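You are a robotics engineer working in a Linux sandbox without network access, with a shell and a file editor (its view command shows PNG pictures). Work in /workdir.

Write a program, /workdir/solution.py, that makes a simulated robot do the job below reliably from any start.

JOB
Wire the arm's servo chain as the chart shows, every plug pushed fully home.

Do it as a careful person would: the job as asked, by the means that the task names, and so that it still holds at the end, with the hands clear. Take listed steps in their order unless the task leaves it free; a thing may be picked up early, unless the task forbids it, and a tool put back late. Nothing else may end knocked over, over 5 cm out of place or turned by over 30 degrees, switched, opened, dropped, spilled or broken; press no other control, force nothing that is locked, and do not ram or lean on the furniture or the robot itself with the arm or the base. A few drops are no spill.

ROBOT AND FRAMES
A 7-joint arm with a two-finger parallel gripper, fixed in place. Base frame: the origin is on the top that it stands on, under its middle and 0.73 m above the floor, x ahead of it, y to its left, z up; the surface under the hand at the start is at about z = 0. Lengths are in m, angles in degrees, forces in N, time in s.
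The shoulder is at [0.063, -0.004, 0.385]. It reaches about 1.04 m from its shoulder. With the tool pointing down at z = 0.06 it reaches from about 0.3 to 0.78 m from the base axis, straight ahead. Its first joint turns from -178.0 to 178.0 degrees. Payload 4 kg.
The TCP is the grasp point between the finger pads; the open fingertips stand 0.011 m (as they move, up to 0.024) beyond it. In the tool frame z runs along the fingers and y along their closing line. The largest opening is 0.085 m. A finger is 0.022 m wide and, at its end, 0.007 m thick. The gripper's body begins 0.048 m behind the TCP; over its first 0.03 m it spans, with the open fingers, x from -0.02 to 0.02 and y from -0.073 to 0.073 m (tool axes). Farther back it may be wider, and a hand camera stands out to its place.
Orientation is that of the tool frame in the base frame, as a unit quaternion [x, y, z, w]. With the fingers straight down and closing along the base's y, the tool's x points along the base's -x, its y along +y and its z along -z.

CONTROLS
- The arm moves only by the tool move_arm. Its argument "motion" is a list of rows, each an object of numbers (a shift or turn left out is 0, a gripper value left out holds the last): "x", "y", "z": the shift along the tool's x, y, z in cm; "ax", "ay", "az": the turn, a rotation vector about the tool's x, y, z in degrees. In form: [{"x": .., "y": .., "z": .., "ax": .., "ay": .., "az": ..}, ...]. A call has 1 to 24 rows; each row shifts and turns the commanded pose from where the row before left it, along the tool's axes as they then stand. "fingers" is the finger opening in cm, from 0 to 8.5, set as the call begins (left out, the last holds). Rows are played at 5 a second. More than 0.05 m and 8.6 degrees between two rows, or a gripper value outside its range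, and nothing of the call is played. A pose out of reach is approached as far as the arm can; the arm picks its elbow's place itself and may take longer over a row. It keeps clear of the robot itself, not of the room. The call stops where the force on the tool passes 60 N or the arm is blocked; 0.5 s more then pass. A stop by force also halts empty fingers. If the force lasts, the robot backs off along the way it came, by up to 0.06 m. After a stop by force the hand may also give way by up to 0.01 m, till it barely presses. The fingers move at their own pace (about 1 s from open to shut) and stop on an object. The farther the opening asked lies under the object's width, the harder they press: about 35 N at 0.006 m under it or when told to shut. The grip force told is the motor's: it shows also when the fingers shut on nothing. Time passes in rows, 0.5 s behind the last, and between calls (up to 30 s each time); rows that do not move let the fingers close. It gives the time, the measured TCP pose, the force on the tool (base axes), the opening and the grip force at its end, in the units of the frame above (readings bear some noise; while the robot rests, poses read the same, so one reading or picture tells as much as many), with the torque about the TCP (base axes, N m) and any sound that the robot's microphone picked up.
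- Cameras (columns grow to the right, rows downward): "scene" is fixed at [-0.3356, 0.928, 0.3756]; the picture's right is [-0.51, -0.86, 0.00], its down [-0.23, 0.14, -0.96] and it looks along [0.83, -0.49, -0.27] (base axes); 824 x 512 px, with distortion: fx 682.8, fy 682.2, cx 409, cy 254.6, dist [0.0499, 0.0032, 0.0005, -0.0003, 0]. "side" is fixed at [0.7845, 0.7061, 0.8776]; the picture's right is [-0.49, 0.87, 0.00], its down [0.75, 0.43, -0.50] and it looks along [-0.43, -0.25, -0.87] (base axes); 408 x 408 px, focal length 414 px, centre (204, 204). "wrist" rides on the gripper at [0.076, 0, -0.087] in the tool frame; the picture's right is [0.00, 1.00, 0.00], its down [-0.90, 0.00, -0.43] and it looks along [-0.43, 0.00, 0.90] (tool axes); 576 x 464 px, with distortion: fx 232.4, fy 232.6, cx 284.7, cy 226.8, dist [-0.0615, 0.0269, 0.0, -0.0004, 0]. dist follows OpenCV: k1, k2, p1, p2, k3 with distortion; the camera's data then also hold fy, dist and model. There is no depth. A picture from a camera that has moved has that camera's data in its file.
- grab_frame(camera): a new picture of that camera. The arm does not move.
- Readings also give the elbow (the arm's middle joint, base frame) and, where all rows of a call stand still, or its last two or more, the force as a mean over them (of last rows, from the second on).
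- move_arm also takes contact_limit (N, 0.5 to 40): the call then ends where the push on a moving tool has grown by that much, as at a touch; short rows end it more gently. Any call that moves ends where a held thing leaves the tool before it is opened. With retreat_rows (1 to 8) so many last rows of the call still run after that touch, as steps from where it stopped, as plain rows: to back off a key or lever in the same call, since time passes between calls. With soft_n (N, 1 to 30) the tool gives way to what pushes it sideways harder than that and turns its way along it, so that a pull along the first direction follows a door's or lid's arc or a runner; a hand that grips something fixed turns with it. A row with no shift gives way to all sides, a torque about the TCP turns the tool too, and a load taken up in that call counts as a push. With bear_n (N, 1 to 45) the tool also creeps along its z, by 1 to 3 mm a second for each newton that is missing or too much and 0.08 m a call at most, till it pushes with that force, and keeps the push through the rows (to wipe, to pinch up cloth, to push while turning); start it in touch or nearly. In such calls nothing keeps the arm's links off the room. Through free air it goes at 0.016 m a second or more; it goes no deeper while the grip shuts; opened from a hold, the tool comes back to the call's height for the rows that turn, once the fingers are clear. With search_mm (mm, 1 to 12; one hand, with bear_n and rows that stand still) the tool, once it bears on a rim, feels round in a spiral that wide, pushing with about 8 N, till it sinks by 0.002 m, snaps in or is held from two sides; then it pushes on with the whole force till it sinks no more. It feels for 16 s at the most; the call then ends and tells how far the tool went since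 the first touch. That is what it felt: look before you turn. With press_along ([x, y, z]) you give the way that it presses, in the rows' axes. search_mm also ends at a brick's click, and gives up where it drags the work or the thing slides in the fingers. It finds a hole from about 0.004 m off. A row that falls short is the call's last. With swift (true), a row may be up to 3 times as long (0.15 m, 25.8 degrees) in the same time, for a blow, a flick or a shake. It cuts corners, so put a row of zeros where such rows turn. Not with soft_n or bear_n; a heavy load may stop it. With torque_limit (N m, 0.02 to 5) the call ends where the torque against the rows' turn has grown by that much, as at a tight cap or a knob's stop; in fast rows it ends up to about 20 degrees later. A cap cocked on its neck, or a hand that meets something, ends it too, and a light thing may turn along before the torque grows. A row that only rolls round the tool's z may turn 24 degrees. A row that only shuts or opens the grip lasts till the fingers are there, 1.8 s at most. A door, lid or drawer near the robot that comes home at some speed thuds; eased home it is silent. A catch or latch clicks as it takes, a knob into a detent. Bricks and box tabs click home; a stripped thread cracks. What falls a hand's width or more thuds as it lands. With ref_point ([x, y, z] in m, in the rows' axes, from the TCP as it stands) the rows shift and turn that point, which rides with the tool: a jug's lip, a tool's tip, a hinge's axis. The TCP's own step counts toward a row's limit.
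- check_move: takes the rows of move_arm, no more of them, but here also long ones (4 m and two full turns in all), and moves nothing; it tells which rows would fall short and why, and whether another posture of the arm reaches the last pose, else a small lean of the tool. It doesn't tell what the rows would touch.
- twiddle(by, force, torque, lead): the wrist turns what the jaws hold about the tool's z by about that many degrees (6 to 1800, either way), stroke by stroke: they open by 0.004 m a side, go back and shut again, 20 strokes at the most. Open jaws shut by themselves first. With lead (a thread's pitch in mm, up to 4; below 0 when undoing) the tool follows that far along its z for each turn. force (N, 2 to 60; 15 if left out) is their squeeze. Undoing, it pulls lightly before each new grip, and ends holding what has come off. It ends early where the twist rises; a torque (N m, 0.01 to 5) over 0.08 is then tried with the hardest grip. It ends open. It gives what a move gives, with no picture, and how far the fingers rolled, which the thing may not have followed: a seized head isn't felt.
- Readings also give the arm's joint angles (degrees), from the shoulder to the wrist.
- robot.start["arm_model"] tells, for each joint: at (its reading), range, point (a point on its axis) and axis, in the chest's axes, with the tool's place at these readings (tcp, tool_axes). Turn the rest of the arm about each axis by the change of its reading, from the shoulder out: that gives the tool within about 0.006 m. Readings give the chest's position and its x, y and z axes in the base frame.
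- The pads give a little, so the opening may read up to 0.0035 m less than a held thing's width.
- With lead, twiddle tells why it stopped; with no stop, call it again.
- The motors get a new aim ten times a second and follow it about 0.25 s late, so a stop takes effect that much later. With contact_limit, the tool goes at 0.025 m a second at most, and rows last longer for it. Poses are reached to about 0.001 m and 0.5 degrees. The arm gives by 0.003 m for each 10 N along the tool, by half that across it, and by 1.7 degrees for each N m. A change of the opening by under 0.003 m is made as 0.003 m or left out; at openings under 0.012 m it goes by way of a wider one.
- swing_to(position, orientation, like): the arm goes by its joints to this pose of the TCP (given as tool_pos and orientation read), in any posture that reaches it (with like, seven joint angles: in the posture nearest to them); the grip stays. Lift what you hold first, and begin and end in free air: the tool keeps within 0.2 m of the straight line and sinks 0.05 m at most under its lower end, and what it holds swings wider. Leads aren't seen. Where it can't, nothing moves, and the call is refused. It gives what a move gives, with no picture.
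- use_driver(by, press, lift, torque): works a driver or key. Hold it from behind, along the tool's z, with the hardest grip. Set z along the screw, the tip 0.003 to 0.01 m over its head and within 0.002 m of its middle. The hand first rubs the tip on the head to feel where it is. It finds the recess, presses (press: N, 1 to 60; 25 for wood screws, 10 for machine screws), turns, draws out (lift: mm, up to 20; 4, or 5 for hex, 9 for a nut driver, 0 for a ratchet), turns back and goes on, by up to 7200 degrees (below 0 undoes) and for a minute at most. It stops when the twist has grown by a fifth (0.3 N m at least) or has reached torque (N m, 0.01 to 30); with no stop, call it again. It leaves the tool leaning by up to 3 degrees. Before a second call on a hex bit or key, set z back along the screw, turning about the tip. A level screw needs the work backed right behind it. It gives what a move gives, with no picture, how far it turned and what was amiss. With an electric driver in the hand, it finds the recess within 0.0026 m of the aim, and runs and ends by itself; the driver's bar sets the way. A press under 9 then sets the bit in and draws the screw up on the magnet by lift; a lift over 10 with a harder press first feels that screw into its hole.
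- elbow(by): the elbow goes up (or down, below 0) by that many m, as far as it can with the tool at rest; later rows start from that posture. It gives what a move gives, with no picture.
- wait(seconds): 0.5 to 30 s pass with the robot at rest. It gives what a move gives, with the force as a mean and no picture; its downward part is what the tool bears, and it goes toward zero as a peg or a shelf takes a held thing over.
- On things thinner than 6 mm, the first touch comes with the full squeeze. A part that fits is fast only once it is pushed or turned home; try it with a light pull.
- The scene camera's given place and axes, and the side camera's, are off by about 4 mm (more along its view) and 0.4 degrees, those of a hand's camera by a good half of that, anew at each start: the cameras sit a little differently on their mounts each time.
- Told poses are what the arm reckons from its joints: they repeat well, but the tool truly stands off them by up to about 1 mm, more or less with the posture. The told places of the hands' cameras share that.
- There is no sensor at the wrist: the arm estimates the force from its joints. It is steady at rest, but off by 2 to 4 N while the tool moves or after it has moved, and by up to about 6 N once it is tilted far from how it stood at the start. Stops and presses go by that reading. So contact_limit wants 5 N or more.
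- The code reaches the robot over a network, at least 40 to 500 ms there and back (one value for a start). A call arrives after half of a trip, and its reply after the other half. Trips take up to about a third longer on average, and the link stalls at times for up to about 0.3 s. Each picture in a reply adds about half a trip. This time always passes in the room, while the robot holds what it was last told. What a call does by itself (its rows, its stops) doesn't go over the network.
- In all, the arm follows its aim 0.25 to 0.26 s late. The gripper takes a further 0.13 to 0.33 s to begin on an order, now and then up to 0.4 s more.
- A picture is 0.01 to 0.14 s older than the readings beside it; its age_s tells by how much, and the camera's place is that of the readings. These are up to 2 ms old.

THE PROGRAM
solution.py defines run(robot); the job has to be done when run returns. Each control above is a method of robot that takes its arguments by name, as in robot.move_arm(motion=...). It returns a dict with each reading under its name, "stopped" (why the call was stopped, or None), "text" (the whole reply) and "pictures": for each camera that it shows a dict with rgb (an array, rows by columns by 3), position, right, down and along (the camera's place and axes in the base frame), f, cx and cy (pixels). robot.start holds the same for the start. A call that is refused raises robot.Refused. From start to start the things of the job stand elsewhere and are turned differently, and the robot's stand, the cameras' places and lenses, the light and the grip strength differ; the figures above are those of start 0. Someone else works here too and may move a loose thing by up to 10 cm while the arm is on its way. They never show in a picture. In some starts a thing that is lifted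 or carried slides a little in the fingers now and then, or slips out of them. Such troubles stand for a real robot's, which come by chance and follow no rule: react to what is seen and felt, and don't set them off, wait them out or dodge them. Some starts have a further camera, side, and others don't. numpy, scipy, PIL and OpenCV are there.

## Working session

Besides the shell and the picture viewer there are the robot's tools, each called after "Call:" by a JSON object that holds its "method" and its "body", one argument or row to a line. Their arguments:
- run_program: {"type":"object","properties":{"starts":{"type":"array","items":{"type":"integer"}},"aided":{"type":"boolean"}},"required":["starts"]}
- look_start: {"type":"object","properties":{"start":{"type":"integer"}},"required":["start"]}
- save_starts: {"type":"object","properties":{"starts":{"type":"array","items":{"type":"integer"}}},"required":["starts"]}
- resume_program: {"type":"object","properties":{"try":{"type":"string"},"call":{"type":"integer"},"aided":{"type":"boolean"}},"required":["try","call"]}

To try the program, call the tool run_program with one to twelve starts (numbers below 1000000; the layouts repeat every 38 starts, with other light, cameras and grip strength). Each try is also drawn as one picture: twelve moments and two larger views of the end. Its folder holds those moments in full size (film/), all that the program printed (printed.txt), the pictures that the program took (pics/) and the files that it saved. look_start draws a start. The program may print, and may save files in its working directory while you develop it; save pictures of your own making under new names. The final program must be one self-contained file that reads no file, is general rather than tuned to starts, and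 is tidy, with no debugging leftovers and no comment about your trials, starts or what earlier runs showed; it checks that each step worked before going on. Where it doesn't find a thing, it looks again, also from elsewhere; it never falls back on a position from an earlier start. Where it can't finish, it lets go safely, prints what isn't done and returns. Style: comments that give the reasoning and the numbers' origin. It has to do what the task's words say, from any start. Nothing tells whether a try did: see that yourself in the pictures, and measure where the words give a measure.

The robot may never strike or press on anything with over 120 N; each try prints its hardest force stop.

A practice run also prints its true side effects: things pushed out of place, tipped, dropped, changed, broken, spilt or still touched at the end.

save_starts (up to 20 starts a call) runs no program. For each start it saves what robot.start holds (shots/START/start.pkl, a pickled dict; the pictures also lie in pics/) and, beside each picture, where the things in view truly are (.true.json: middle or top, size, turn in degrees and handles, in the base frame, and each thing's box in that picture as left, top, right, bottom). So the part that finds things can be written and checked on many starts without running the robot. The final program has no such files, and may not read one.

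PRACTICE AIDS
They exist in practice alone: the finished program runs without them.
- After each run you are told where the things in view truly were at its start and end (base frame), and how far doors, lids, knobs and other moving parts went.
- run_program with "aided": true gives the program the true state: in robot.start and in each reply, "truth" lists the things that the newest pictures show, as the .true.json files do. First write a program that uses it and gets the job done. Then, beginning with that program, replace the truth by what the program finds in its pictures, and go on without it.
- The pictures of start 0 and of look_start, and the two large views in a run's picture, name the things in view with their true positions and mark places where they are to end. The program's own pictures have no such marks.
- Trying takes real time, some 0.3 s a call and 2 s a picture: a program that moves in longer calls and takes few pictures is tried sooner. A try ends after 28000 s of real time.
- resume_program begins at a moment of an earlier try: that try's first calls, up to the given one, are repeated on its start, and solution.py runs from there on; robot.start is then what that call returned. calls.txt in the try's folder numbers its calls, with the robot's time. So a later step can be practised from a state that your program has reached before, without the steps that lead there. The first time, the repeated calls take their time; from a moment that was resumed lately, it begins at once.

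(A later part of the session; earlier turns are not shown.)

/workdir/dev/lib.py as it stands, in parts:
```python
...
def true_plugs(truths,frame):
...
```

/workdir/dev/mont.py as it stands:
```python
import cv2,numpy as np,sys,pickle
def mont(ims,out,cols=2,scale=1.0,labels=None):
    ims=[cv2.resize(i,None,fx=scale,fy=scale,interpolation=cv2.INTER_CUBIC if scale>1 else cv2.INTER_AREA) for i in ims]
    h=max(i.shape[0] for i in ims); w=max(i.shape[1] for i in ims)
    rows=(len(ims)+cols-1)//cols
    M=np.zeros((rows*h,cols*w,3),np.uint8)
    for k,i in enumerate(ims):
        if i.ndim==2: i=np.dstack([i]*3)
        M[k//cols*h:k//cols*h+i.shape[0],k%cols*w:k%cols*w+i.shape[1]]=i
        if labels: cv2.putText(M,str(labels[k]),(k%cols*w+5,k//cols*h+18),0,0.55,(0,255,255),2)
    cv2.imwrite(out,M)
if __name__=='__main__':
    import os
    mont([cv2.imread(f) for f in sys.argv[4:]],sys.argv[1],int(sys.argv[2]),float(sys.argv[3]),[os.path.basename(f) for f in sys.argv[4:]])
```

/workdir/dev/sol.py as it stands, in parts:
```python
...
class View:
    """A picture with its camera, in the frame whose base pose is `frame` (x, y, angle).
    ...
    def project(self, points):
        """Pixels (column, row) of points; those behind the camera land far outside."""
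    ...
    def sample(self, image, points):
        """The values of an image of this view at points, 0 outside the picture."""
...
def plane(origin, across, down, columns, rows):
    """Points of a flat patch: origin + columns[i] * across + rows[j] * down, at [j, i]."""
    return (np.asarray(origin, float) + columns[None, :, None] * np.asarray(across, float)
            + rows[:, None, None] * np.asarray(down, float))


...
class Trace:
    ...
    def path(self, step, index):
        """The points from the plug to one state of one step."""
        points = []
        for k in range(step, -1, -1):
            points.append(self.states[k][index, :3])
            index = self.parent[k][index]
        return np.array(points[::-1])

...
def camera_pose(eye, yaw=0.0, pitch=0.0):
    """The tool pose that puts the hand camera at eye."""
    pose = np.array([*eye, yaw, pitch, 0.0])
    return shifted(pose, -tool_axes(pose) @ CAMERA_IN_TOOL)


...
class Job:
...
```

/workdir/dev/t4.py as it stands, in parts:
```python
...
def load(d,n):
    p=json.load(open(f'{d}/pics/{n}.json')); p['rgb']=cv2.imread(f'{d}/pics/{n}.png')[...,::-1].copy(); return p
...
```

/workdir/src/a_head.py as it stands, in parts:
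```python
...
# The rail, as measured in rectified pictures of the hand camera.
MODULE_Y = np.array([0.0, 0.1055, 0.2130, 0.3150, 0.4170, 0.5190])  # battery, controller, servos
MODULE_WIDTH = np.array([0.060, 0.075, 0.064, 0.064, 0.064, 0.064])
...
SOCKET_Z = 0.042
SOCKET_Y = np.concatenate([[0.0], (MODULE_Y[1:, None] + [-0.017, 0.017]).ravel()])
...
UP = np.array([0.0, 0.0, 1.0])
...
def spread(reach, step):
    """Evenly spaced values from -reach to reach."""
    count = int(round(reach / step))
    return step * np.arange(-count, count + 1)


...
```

Call:
{"method": "run_program", "body": {
  "starts": [0,4],
  "aided": true
}}

```text
start 0: the program ran to its end; ended at 377 s after 190 calls; force stops 0; side effects: none; picture: runs/010_start0/film.png
truly, at the start (base frame, m): power lead middle [0.614, 0.551, 0.003]; power plug middle [0.598, 0.446, 0.008], turned 158.0 degrees; power plug middle [0.553, 0.464, 0.008], turned 158.0 degrees; bus lead middle [0.427, 0.568, 0.003]; bus plug middle [0.458, 0.465, 0.008], turned -176.0 degrees; bus plug middle [0.41, 0.462, 0.008], turned -176.0 degrees; bus lead middle [0.328, 0.503, 0.003]; bus plug middle [0.357, 0.399, 0.008], turned -177.0 degrees; bus plug middle [0.309, 0.397, 0.008], turned -177.0 degrees; bus lead middle [0.181, 0.55, 0.004]; bus plug middle [0.208, 0.446, 0.008], turned -178.0 degrees; bus plug middle [0.159, 0.444, 0.008], turned -179.0 degrees; bus lead middle [0.137, 0.473, 0.003]; bus plug middle [0.192, 0.38, 0.008], turned -164.0 degrees; bus plug middle [0.146, 0.366, 0.008], turned -162.0 degrees; wiring chart middle [0.345, 0.107, 0.133], turned 169.0 degrees
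truly, at the end (base frame, m): power lead middle [0.499, 0.402, 0.003]; power plug middle [0.517, 0.506, 0.008], turned -31.0 degrees; power plug middle [0.598, 0.458, 0.008], turned -70.0 degrees; bus lead middle [0.427, 0.568, 0.003]; bus plug middle [0.458, 0.465, 0.008], turned -176.0 degrees; bus plug middle [0.41, 0.462, 0.008], turned -176.0 degrees; bus lead middle [0.328, 0.503, 0.003]; bus plug middle [0.357, 0.399, 0.008], turned -177.0 degrees; bus plug middle [0.309, 0.397, 0.008], turned -177.0 degrees; bus lead middle [0.181, 0.55, 0.004]; bus plug middle [0.208, 0.446, 0.008], turned -178.0 degrees; bus plug middle [0.159, 0.444, 0.008], turned -179.0 degrees; bus lead middle [0.137, 0.473, 0.003]; bus plug middle [0.192, 0.38, 0.008], turned -164.0 degrees; bus plug middle [0.146, 0.366, 0.008], turned -162.0 degrees; target cube middle [0.79, 0.545, 0.016], turned 168.0 degrees
CRASH

start 4: the program ran to its end; ended at 548 s after 311 calls; force stops 0; side effects: none; picture: runs/010_start4/film.png
truly, at the start (base frame, m): power lead middle [0.694, 0.092, 0.003]; power plug middle [0.625, 0.013, 0.008], turned 126.0 degrees; power plug middle [0.596, 0.052, 0.008], turned 126.0 degrees; bus lead middle [0.607, 0.126, 0.003]; bus plug middle [0.496, 0.122, 0.008], turned 62.0 degrees; bus plug middle [0.519, 0.164, 0.008], turned 62.0 degrees; bus lead middle [0.622, 0.29, 0.003]; bus plug middle [0.521, 0.254, 0.008], turned 97.0 degrees; bus plug middle [0.515, 0.301, 0.008], turned 97.0 degrees; bus lead middle [0.579, 0.388, 0.003]; bus plug middle [0.476, 0.363, 0.008], turned 95.0 degrees; bus plug middle [0.473, 0.406, 0.008], turned 88.0 degrees; bus lead middle [0.621, 0.458, 0.003]; bus plug middle [0.513,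 0.474, 0.008], turned 69.0 degrees; bus plug middle [0.533, 0.517, 0.008], turned 69.0 degrees; target cube middle [0.557, -0.19, 0.016], turned 87.0 degrees
truly, at the end (base frame, m): power lead middle [0.527, 0.046, 0.023]; power plug middle [0.427, 0.005, 0.042], turned 90.0 degrees; power plug middle [0.427, 0.093, 0.042], turned 89.0 degrees; bus lead middle [0.551, 0.105, 0.003]; bus plug middle [0.454, 0.126, 0.008], turned 38.0 degrees; bus plug middle [0.47, 0.169, 0.008], turned 45.0 degrees; bus lead middle [0.546, 0.128, 0.014]; bus plug middle [0.426, 0.127, 0.042], turned 90.0 degrees; bus plug middle [0.517, 0.243, 0.008], turned 20.0 degrees; bus lead middle [0.579, 0.388, 0.003]; bus plug middle [0.476, 0.363, 0.008], turned 95.0 degrees; bus plug middle [0.473, 0.406, 0.008], turned 88.0 degrees; bus lead middle [0.621, 0.458, 0.003]; bus plug middle [0.513, 0.474, 0.008], turned 69.0 degrees; bus plug middle [0.533, 0.517, 0.008], turned 69.0 degrees; wiring chart middle [0.192, 0.315, 0.133], turned 96.0 degrees
Stopped: BUS to 1 IN would not go in.
```

```bash
cd /workdir && cut -c1-190 runs/010_start0/trace.txt; echo; cut -c1-190 runs/010_start4/trace.txt
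```

```text
  28.4 survey 0 pics 6 11 cpu 10 costs [12, 9, 8, 8, 9] []
  28.4 next red (150.4 40.7 8.5|338 2 -6) -> 1 SHIFT
  42.4  close (151.2 40.5 7.5|339 0 0) pics 11
  45.3    mv (153.2 39.5 64.5|-22 0 0) at (153.6 37.2 67.8|-22 -0 -0) F [ 1.1 -0.3  1.1] w 30.2  
  48.7  take (153.2 39.5 29.5|-22 0 0) open 30 cost 0.01 w 15.8
  55.2  shifted to (134.3 52.9 131.5|-112 0 0)
  67.1 survey 1 pics 13 18 cpu 12 costs [12, 9, 8, 8, 9] []
  67.1 next red (136.0 52.3 8.3|269 -2 -4) -> 1 SHIFT
  84.2  close (135.6 52.9 7.5|268 0 0) pics 18
  92.1  take (135.9 49.3 29.4|89 0 0) open 30 cost 0.01 w 15.8
  98.5  shifted to (148.0 37.4 131.4|-1 0 0)
 109.8 survey 2 pics 20 25 cpu 12 costs [11, 9, 9, 9, 8] []
 109.8 next red (154.0 36.7 8.5|218 1 -4) -> 0 SHIFT
 126.8  close (153.8 36.1 7.5|216 0 0) pics 25
 134.0  take (151.7 34.9 29.5|38 0 0) open 30 cost 0.01 w 15.8
 141.1  shifted to (137.2 24.1 131.5|-52 0 0)
 151.9 survey 3 pics 27 32 cpu 13 costs [11, 9, 8, 9, 8] []
 151.9 next red (161.4 27.3 8.5|189 -3 -4) -> 0 SHIFT
 169.8  close (161.2 26.7 7.5|190 0 0) pics 32
 177.1  take (158.5 26.8 29.7|9 0 0) open 30 cost 0.01 w 15.8
 183.5  shifted to (146.0 15.3 131.7|-81 0 0)
 194.9 survey 4 pics 34 39 cpu 12 costs [11, 9, 8, 8, 9] []
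 194.9 next red (134.7 112.4 8.2|211 -1 4) -> 1 SHIFT
 211.3  close (134.7 112.4 7.5|210 0 0) pics 39
 217.9  take (121.8 104.7 29.5|31 0 0) open 30 cost 0.07 w 15.8
 224.2  shifted to (127.0 95.3 131.5|-59 0 0)
 258.5 survey 5 pics 41 51 cpu 31 costs [11, 7, 7, 6, 7] []
 258.5 next red (175.6 20.1 8.3|142 -2 3) -> 0 SHIFT
 281.9  close (174.2 20.8 7.5|142 0 0) pics 51
 284.8    mv (173.3 22.0 64.4|-38 0 0) at (174.8 21.4 68.2|-38 -0 -0) F [-0.3 -0.3 -0.9] w 29.9  
 288.2  take (173.3 22.0 29.4|-38 0 0) open 30 cost 0.01 w 15.8
 295.4    mv (147.5 22.4 131.4|-128 0 0) at (148.0 23.5 130.7|-128 0 -0) F [ 0.5 -1.8 -0.5] w 29.9  ['heard: thud']
 295.4  shifted to (147.5 22.4 131.4|-128 0 0)
 358.1 survey 6 pics 53 68 cpu 39 costs [18, 9, 9, 7, 7] []
 358.1 next red (189.6 77.6 8.0|149 -2 9) -> 1 pick
 376.7  close (188.8 78.6 7.5|149 0 0) pics 68
 376.7 Traceback (most recent call last):
  File "solution.py", line 1246, in run
    try: _run(robot)
         ~~~~^^^^^^^
  File "solution.py", line 1192, in run
    job.work()
    ~~~~~~~~^^
  File "solution.py", line 1176, in work
    self.plug_in(lead, plug, socket)
    ~~~~~~~~~~~~^^^^^^^^^^^^^^^^^^^^
  File "solution.py", line 1224, in w
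    try: r=o(self,*a,**k)
           ~^^^^^^^^^^^^^
  File "solution.py", line 1089, in plug_in
    seat = seat_pose(arm, plug, grasp, socket)
  File "solution.py", line 855, in seat_pose
    in_hand = (plug.pose[:3] - grasp.pose[:3]) @ tool_axes(grasp.pose) * (1, 0, 1)
                               ^^^^^^^^^^
AttributeError: 'NoneType' object has no attribute 'pose'


  31.2 survey 0 pics 6 11 cpu 10 costs [9, 8, 7, 8, 7] []
  31.2 next red (182.4 47.4 7.5|38 -3 3) -> 1 pick
  44.7  close (182.4 47.0 7.5|36 0 0) pics 11
  50.9  take (185.6 49.3 28.5|36 0 0) open 32 cost 0.08 w 16.1
  54.1  slide 0.0 pic 14
  55.2    mv (32.1 88.5 63.5|0 -0 0) at (32.7 88.7 63.5|-0 -0 0) F [ 0.3 -0.6 -3. ] w 16.1  
  56.8    mv (16.1 88.3 63.5|0 -0 0) at (23.9 87.2 64.2|-0 -1 0) F [ 8.7 -5.6 -7.1] w 16.1  
  57.9    mv (9.4 88.3 63.5|0 -0 0) at (20.9 87.4 64.6|-0 -2 0) F [14.8 -5.7 -6.5] w 16.1  
  58.9    mv (3.4 88.3 63.5|0 -0 0) at (16.6 87.3 64.3|-0 -2 0) F [17.2 -5.5 -7.4] w 16.1  ['heard: snap']
  60.2    mv (16.6 88.3 63.5|0 -0 0) at (17.5 87.3 63.8|-0 -0 -0) F [-0.1 -2.3 -3.5] w 16.1  
  60.2  push (17.1 88.5 63.5|0 -0 0) True
  72.8 survey 1 pics 15 20 cpu 12 costs [7, 11, 8, 8, 8] [[1]]
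  72.8 next red (210.2 -26.7 7.1|82 -1 -3) -> 0 pick
  89.6  close (210.2 -26.5 7.5|81 0 0) pics 20
  96.4  take (210.8 -22.6 28.5|81 0 0) open 32 cost 0.08 w 16.1
 100.2  slide 0.0 pic 23
 101.4    mv (33.2 0.0 63.2|0 -0 0) at (33.4 1.4 63.2|-0 -0 -0) F [ 0.9 -0.9 -3. ] w 16.1  
 103.0    mv (17.2 -1.4 63.2|0 -0 0) at (23.8 -0.4 64.6|-0 -1 0) F [ 9.6  0.6 -5.2] w 16.1  
 104.1    mv (10.7 -1.4 63.2|0 -0 0) at (22.2 -0.5 64.8|-0 -2 0) F [16.  -1.4 -7. ] w 16.1  
 105.1    mv (5.2 -1.4 63.2|0 -0 0) at (17.9 -0.3 64.9|-0 -2 0) F [16.5 -2.5 -5.4] w 16.1  ['heard: snap']
 106.3    mv (17.9 -1.4 63.2|0 -0 0) at (18.5 -0.6 64.3|-0 -0 0) F [ 2.3 -2.7 -2.5] w 16.1  
 106.3  push (18.2 0.0 63.2|0 -0 0) True
 118.7 survey 2 pics 24 29 cpu 12 costs [8, 14, 8, 8, 7] [[0, 1]]
 118.7 next white (107.6 248.9 8.7|7 1 3) -> 2 pick
 135.0  close (107.5 248.8 7.5|6 0 0) pics 29
 141.7  take (111.5 249.2 28.5|6 0 0) open 32 cost 0.08 w 16.1
 145.4  slide 0.6 pic 32
 146.5    mv (35.1 122.5 62.8|0 -0 0) at (35.6 124.4 62.9|-0 -0 0) F [ 0.4 -0.8 -2.5] w 16.1  
 148.1    mv (19.1 120.6 62.7|0 -0 0) at (28.6 123.3 64.0|-0 -2 0) F [16.2  0.4 -6.7] w 16.1  
 149.3    mv (35.1 120.6 62.7|0 -0 0) at (35.2 122.5 63.4|-0 -0 0) F [-1.5 -0.3 -2. ] w 16.1  
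 150.2    mv (35.1 122.5 65.8|0 -0 0) at (35.4 123.9 65.6|-0 -0 0) F [-1.6  0.6 -1.4] w 16.1  
 151.8    mv (19.1 121.1 66.0|0 -0 0) at (28.7 123.2 67.1|-0 -2 0) F [13.5 -1.  -8.8] w 16.1  
 153.1    mv (35.1 121.1 66.0|0 -0 0) at (34.8 122.1 65.5|-0 -0 0) F [-2.6 -2.7 -1.7] w 16.1  
 153.9    mv (35.1 122.5 59.8|0 -0 0) at (34.9 123.8 59.2|-0 -0 0) F [-1.  -0.2 -3.1] w 16.1  
 155.6    mv (19.1 121.2 60.4|0 -0 0) at (28.8 123.1 61.6|-0 -2 0) F [13.7 -1.5 -6.8] w 16.1  
 156.8    mv (35.1 121.2 60.4|0 -0 0) at (35.1 122.0 60.0|-0 -0 0) F [-1.   1.5 -2.2] w 16.1  
 157.7    mv (35.1 125.0 62.8|0 -0 0) at (35.0 126.3 63.0|-0 -0 0) F [-0.3 -0.6 -2.7] w 16.1  
 159.3    mv (19.1 123.7 62.6|0 -0 0) at (28.7 125.4 63.6|-0 -2 0) F [13.6 -1.1 -6.6] w 16.1  
 160.6    mv (35.1 123.7 62.6|0 -0 0) at (34.7 124.5 62.3|-0 -0 0) F [-1.6  0.2 -2.8] w 16.1  
 161.4    mv (35.1 120.0 62.8|0 -0 0) at (34.4 121.1 63.1|-0 -0 0) F [ 0.4  2.1 -3.6] w 16.1  
 163.1    mv (19.1 118.9 62.5|0 -0 0) at (22.1 121.0 63.5|-0 -1 0) F [ 6.2  2.1 -1.8] w 16.1  
 164.3    mv (10.5 118.9 62.5|0 -0 0) at (20.7 121.0 64.0|-0 -2 0) F [15.6  1.8 -5.3] w 16.1  
 165.3    mv (5.1 118.9 62.5|0 -0 0) at (19.7 121.0 64.2|-0 -2 0) F [20.6  0.5 -6.1] w 16.1  
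 166.4    mv (0.3 118.9 62.5|0 -0 0) at (19.2 120.9 64.5|-0 -3 0) F [26.4 -0.3 -8.7] w 16.1  
 167.2    mv (-3.2 118.9 62.5|0 -0 0) at (16.9 121.1 64.3|-0 -3 0) F [ 30.3  -3.3 -18.3] w 16.1  
 168.1    mv (-6.7 118.9 62.5|0 -0 0) at (14.6 120.9 64.7|-0 -3 0) F [30.  -2.2 -9.5] w 16.1  ['heard: snap']
 169.8    mv (14.6 118.9 62.5|0 -0 0) at (15.6 121.1 63.1|-0 -0 0) F [ 2.7  3.7 -0.6] w 16.1  
 169.8  push (17.1 122.5 62.8|0 -0 0) True
 183.2 survey 3 pics 33 38 cpu 12 costs [9, 12, 8, 8, 7] [[0, 1], [2]]
 183.2 next white (93.1 291.5 8.6|303 1 -0) -> 5 SHIFT
 199.7  close (93.4 291.2 7.5|303 0 0) pics 38
 206.2  take (94.8 289.0 29.6|-57 0 0) open 30 cost 0.01 w 16.1
 211.7  shifted to (107.5 273.5 131.6|-102 0 0)
 223.8 survey 4 pics 40 45 cpu 12 costs [9, 12, 8, 7, 7] [[0, 1], [2]]
 223.8 next white (109.1 277.6 8.9|294 2 0) -> 5 SHIFT
 240.4  close (109.1 278.9 7.5|293 0 0) pics 45
 246.6  take (110.3 274.9 29.8|-66 0 0) open 30 cost 0.01 w 16.1
 251.9  shifted to (93.0 259.8 131.8|-111 0 0)
 264.2 survey 5 pics 47 52 cpu 11 costs [9, 13, 7, 8, 7] [[0, 1], [2]]
 264.2 next white (94.1 266.0 8.9|296 3 -2) -> 5 SHIFT
 279.9  close (94.4 266.4 7.5|295 0 0) pics 52
 286.5  take (95.4 263.3 29.7|-64 0 0) open 30 cost 0.01 w 16.1
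 291.9  shifted to (108.1 248.1 131.7|-109 0 0)
 303.9 survey 6 pics 54 59 cpu 12 costs [9, 9, 8, 8, 8] [[0, 1], [2]]
 303.9 next white (110.0 254.6 8.7|289 2 -3) -> 5 SHIFT
 321.1  close (110.4 254.9 7.5|289 0 0) pics 59
 327.2  take (111.0 251.7 29.6|-71 0 0) open 30 cost 0.01 w 16.1
 332.5  shifted to (93.7 236.9 131.6|-116 0 0)
 345.0 survey 7 pics 61 66 cpu 12 costs [9, 11, 8, 8, 8] [[0, 1], [2]]
 345.0 next white (96.3 243.3 8.6|300 2 -3) -> 5 SHIFT
 361.8  close (96.2 243.9 7.5|299 0 0) pics 66
 368.3  take (97.7 240.7 29.5|-60 0 0) open 30 cost 0.01 w 16.1
 373.8  shifted to (110.5 225.4 131.5|-105 0 0)
 386.0 survey 8 pics 68 73 cpu 12 costs [16, 9, 7, 8, 10] [[0, 1], [2]]
 386.0 next white (112.1 234.2 8.4|291 1 -2) -> 5 SHIFT
 402.7  close (112.5 234.3 7.5|290 0 0) pics 73
 405.1    mv (113.2 231.4 64.3|-69 0 0) at (114.8 235.2 63.8|-70 0 0) F [-0.8  0.7 -2.7] w 29.5  
 408.7  take (113.2 231.4 29.3|-69 0 0) open 30 cost 0.01 w 16.1
 412.7    mv (95.9 216.5 31.3|-114 0 0) at (97.5 219.9 29.9|-114 0 -0) F [ 1.7 -1.8 -4. ] w 30.0  
 414.1  shifted to (95.9 216.5 131.3|-114 0 0)
 426.2 survey 9 pics 75 80 cpu 13 costs [16, 10, 8, 8, 9] [[0, 1], [2]]
 426.2 next white (98.0 224.2 8.6|291 1 -2) -> 5 SHIFT
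 442.9    mv (42.9 200.3 129.5|-69 -0 0) at (43.6 204.2 127.8|-70 -0 0) F [ 0.5  0.7 -2.7] w 85.2  
 445.0  close (97.9 224.6 7.5|290 0 0) pics 80
 449.6    mv (99.0 221.4 29.5|-69 0 0) at (99.8 224.7 27.4|-70 0 -0) F [ 0.4  0.4 -2.6] w 30.0  
 451.1  take (99.0 221.4 29.5|-69 0 0) open 30 cost 0.01 w 16.1
 451.9    mv (99.0 221.4 31.5|-69 0 0) at (100.5 224.8 29.9|-70 0 -0) F [ 0.4  1.4 -3.2] w 16.1  
 453.9    mv (81.8 236.5 31.5|-114 0 0) at (83.0 240.7 30.2|-115 0 -0) F [ 1.4 -0.8 -1.7] w 16.1  
 455.2    mv (81.8 236.5 31.5|-114 0 0) at (82.9 240.7 30.1|-115 0 -0) F [ 1.3 -0.7 -1.8] w 30.0  
 457.2    mv (81.8 236.5 131.5|-114 0 0) at (82.5 239.8 129.6|-115 0 -0) F [-0.8  0.7 -5.1] w 30.0  ['heard: thud']
 457.2  shifted to (81.8 236.5 131.5|-114 0 0)
 461.1    mv (-9.7 40.0 201.1|0 -10 0) at (-9.1 43.6 197.9|0 -10 0) F [ 1.1  1.  -5.1] w 84.8  
 470.4    mv (-9.7 480.0 201.1|0 -10 0) at (-7.2 483.9 202.3|-0 -10 0) F [ 0.8 -0.3 -3.3] w 84.8  
 470.4 survey 10 pics 82 87 cpu 14 costs [9, 10, 7, 8, 7] [[0, 1], [2]]
 470.4 next white (57.1 242.2 9.4|314 4 -6) -> 5 SHIFT
 487.9    mv (24.4 189.6 129.3|-46 0 0) at (25.1 194.0 127.5|-46 0 0) F [ 0.1 -0.6 -3.7] w 84.8  
 490.0    mv (67.5 231.4 114.3|-46 0 0) at (68.6 235.2 112.5|-46 0 0) F [ 0.3 -0.3 -2.4] w 84.8  
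 490.0  close (57.4 242.5 7.5|313 0 0) pics 87
 495.1    mv (67.5 231.4 29.3|-46 0 0) at (68.1 235.5 28.0|-46 0 0) F [ 1.6  0.2 -1.5] w 30.0  
 496.6    mv (67.5 231.4 29.3|-46 0 0) at (68.0 235.4 28.1|-46 0 0) F [ 1.5  0.3 -1.1] w 16.1  
 496.6  take (67.5 231.4 29.3|-46 0 0) open 30 cost 0.07 w 16.1
 497.4    mv (67.5 231.4 31.3|-46 0 0) at (68.1 235.2 30.0|-46 0 0) F [ 0.2  0.8 -2.7] w 16.1  
 499.3    mv (86.8 227.2 31.3|-91 0 0) at (88.0 231.1 29.8|-91 0 -0) F [-1.  -1.4 -2.9] w 16.1  
 500.5    mv (86.8 227.2 31.3|-91 0 0) at (87.7 231.1 29.7|-91 0 -0) F [-1.7 -0.6 -2. ] w 30.0  
 502.5    mv (86.8 227.2 131.3|-91 0 0) at (88.2 231.2 129.1|-91 0 -0) F [ 0.5 -0.6 -2.8] w 30.0  
 502.5  shifted to (86.8 227.2 131.3|-91 0 0)
 505.9    mv (-9.7 40.0 201.1|-0 -10 0) at (-9.8 43.1 197.9|-0 -10 0) F [-0.6 -1.1 -3.1] w 85.2  
 515.8    mv (-9.7 480.0 201.1|0 -10 0) at (-7.3 483.3 199.6|-0 -10 0) F [ 0.9  0.8 -1.4] w 85.2  
 515.8 survey 11 pics 89 94 cpu 14 costs [8, 10, 8, 7, 7] [[0, 1], [2]]
 515.8 next white (86.5 243.7 8.7|297 2 -3) -> 5 SHIFT
 534.2    mv (34.5 213.8 129.6|-63 0 0) at (35.4 218.2 128.0|-63 0 -0) F [ 1.   0.5 -1.2] w 85.2  
 536.3    mv (87.9 241.1 114.6|-63 0 0) at (89.1 244.7 113.5|-63 0 -0) F [-1.6  0.2 -1.1] w 85.2  
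 536.3  close (86.6 244.1 7.5|295 0 0) pics 94
 538.7    mv (87.9 241.1 64.6|-63 0 0) at (89.0 245.7 63.0|-63 0 -0) F [-0.3 -0.7 -1.5] w 30.0  
 540.8    mv (87.9 241.1 29.6|-63 0 0) at (89.2 245.2 28.0|-63 0 -0) F [ 0.5 -0.6 -1.4] w 30.0  
 542.2    mv (87.9 241.1 29.6|-63 0 0) at (89.0 245.1 27.9|-63 0 -0) F [ 0.2  0.  -1.4] w 16.1  
 542.2  take (87.9 241.1 29.6|-63 0 0) open 30 cost 0.01 w 16.1
 543.1    mv (87.9 241.1 31.6|-63 0 0) at (89.0 245.1 30.1|-63 0 -0) F [-0.1 -0.4 -3.8] w 16.1  
 544.9    mv (100.6 225.9 31.6|-108 0 0) at (102.1 230.3 30.4|-108 0 0) F [-1.9  0.8 -0.7] w 16.1  
 546.3    mv (100.6 225.9 31.6|-108 0 0) at (101.4 229.8 30.4|-108 0 -0) F [-0.5  0.6 -0.9] w 30.0  
 547.5  shifted to (100.6 225.9 131.6|-108 0 0)
```

```bash
cd /workdir && sed -n '40,44p' runs/010_start4/calls.txt | cut -c1-420; cd dev; python - <<'E'
from lib import *
L=pickle.load(open('/workdir/runs/010_start4/log.pkl','rb'))
for e in L['ev']:
    if e['kind']=='survey':
        ps=L['pics'][e['pics'][0]:e['pics'][1]]
        if ps[0]['tool'][1]>0.2: ps=ps[::-1]
        print([ (np.round((p['tool']-camera_pose(s[:3],0,np.radians(s[3])))*np.repeat([1e3,57.3],3),1).tolist()) for p,s in list(zip(ps,Job.SURVEY))[::2]])
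E
```

```text
40 60.2 s move_arm
41 61.4 s move_arm
42 62.7 s move_arm
43 64.3 s move_arm
44 64.4 s grab_frame
[[-0.4, 0.4, -0.0, -0.1, -0.2, -0.1], [0.0, 0.2, 1.2, -0.2, 0.0, 0.0], [1.5, 0.7, 0.7, -0.5, -0.1, 0.2]]
[[-0.3, 0.6, 0.1, -0.2, 0.0, 0.1], [0.5, 1.1, -0.0, -0.1, -0.2, 0.2], [1.9, 1.4, 0.4, -0.4, 0.0, -0.1]]
[[-0.6, 1.4, -0.1, -0.3, -0.3, -0.1], [0.0, 1.0, 0.6, -0.3, 0.0, -0.2], [0.8, 1.9, 0.3, -0.4, -0.2, -0.1]]
[[-0.5, 1.3, -0.4, -0.2, 0.2, 0.0], [-0.1, 0.9, -0.3, -0.1, 0.0, 0.1], [-0.4, 2.0, -0.4, -0.0, 0.0, 0.1]]
[[-0.5, 0.8, -0.4, -0.3, 0.1, 0.3], [-0.1, 0.6, -0.6, -0.1, -0.1, 0.0], [1.2, 1.5, -0.7, 0.1, -0.2, 0.0]]
[[0.3, 1.1, -1.2, -0.1, -0.1, 0.1], [0.3, 1.2, -0.7, -0.4, -0.1, 0.2], [2.0, 0.7, 0.3, -0.1, 0.0, 0.1]]
[[0.2, 1.4, -1.1, -0.2, -0.3, 0.1], [0.6, 1.6, -0.3, -0.4, -0.3, 0.0], [2.8, 1.6, -0.4, -0.5, -0.3, 0.1]]
[[0.0, 1.6, -1.5, -0.1, -0.2, 0.2], [0.0, 2.4, -1.0, -0.1, 0.0, 0.1], [2.0, 1.8, -0.0, -0.5, -0.2, 0.2]]
[[0.2, 2.9, -1.9, 0.1, -0.2, 0.2], [0.5, 2.5, -1.3, -0.3, -0.3, 0.4], [1.8, 2.9, -0.1, -0.1, -0.1, 0.1]]
[[0.3, 2.0, -2.3, -0.0, -0.1, 0.0], [0.4, 2.1, -1.7, -0.3, 0.1, 0.4], [1.2, 2.8, -0.6, -0.4, -0.2, 0.2]]
[[0.6, 3.6, -3.2, 0.1, -0.1, 0.2], [1.0, 3.2, -1.2, -0.2, 0.1, 0.1], [2.6, 3.9, 1.2, -0.2, -0.1, 0.4]]
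[[-0.1, 3.1, -3.2, -0.2, -0.2, 0.3], [0.6, 3.4, -1.3, -0.2, 0.1, 0.1], [2.5, 3.3, -1.5, -0.2, 0.0, 0.0]]
```

```bash
cd /workdir && sed -i 's/0.0, 0.1055, 0.2130, 0.3150, 0.4170, 0.5190/0.0, 0.105, 0.213, 0.315, 0.417, 0.519/' src/a_head.py && cd dev && cat >> lib.py <<'E'
import os
class Run:
    def __init__(s,name):
        s.d=f'/workdir/runs/{name}'; s.L=pickle.load(open(s.d+'/log.pkl','rb'))
        s.files=[f for f in sorted(glob.glob(s.d+'/pics/*_wrist.png'),key=lambda f:int(os.path.basename(f).split('_')[0])) if not os.path.basename(f).startswith('000')]
        s.surveys=[e for e in s.L['ev'] if e['kind']=='survey']
    def pic(s,i): return dict(s.L['pics'][i],rgb=cv2.imread(s.files[i])[...,::-1].copy())
    def view(s,i,on_hand=True):
        p=s.pic(i); return View(p,p['frame'],p['mount'],on_hand)
    def views(s,k): return [s.view(i) for i in range(*s.surveys[k]['pics'])]
    def truth(s,a,b): return true_plugs([p['truth'] for p in s.L['pics'][a:b]],s.L['pics'][a]['frame'])
    def drawn(s,k,which=2,lines=True):
        v=s.views(k)[which]; im=v.rgb[...,::-1].astype(np.uint8).copy()
        cols=[(0,255,255),(255,0,0),(255,0,255),(0,140,255),(255,255,0),(0,255,0)]
        for (pl,cab,c),col in zip(s.surveys[k]['leads'] if lines else [],cols):
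            for q in v.project(cab[::2]):
                if abs(q).max()<2000: cv2.circle(im,tuple(np.round(q).astype(int)),1,col,-1)
        return im
E
python - <<'E'
from lib import *
r=Run('010_start4'); print(len(r.files),len(r.L['pics']))
ims=[]
for i,k in ((14,1),(23,0),(32,2)):
    v=r.view(i,False); t=r.L['pics'][i]['tool']
    ims.append(cv2.resize(v.rgb[220:380,205:365,::-1].astype(np.uint8),None,fx=3,fy=3,interpolation=cv2.INTER_CUBIC))
    a=v.sample(v.rgb,plane((0,SOCKET_Y[k],SOCKET_Z),(0,1,0),UP,spread(0.016,0.0001),spread(0.012,0.0001)))[...,::-1].astype(np.uint8).copy(); cv2.line(a,(160,0),(160,240),(0,255,255))
    b=v.sample(v.rgb,plane((t[0]-0.004,t[1],SOCKET_Z+0.0075),(0,1,0),(-1,0,0),spread(0.016,0.0001),spread(0.024,0.0002)))[...,::-1].astype(np.uint8).copy(); cv2.line(b,(160,0),(160,240),(0,255,255))
    ims.append(np.vstack([b,a])[:480])
mont(ims,'/workdir/v/a.png',4,0.9)
mont([r.drawn(k,w)[:330] for k,w in((2,2),(3,2),(3,1),(11,2))],'/workdir/v/b.png',2,1.3)
E
```

```text
96 96
```

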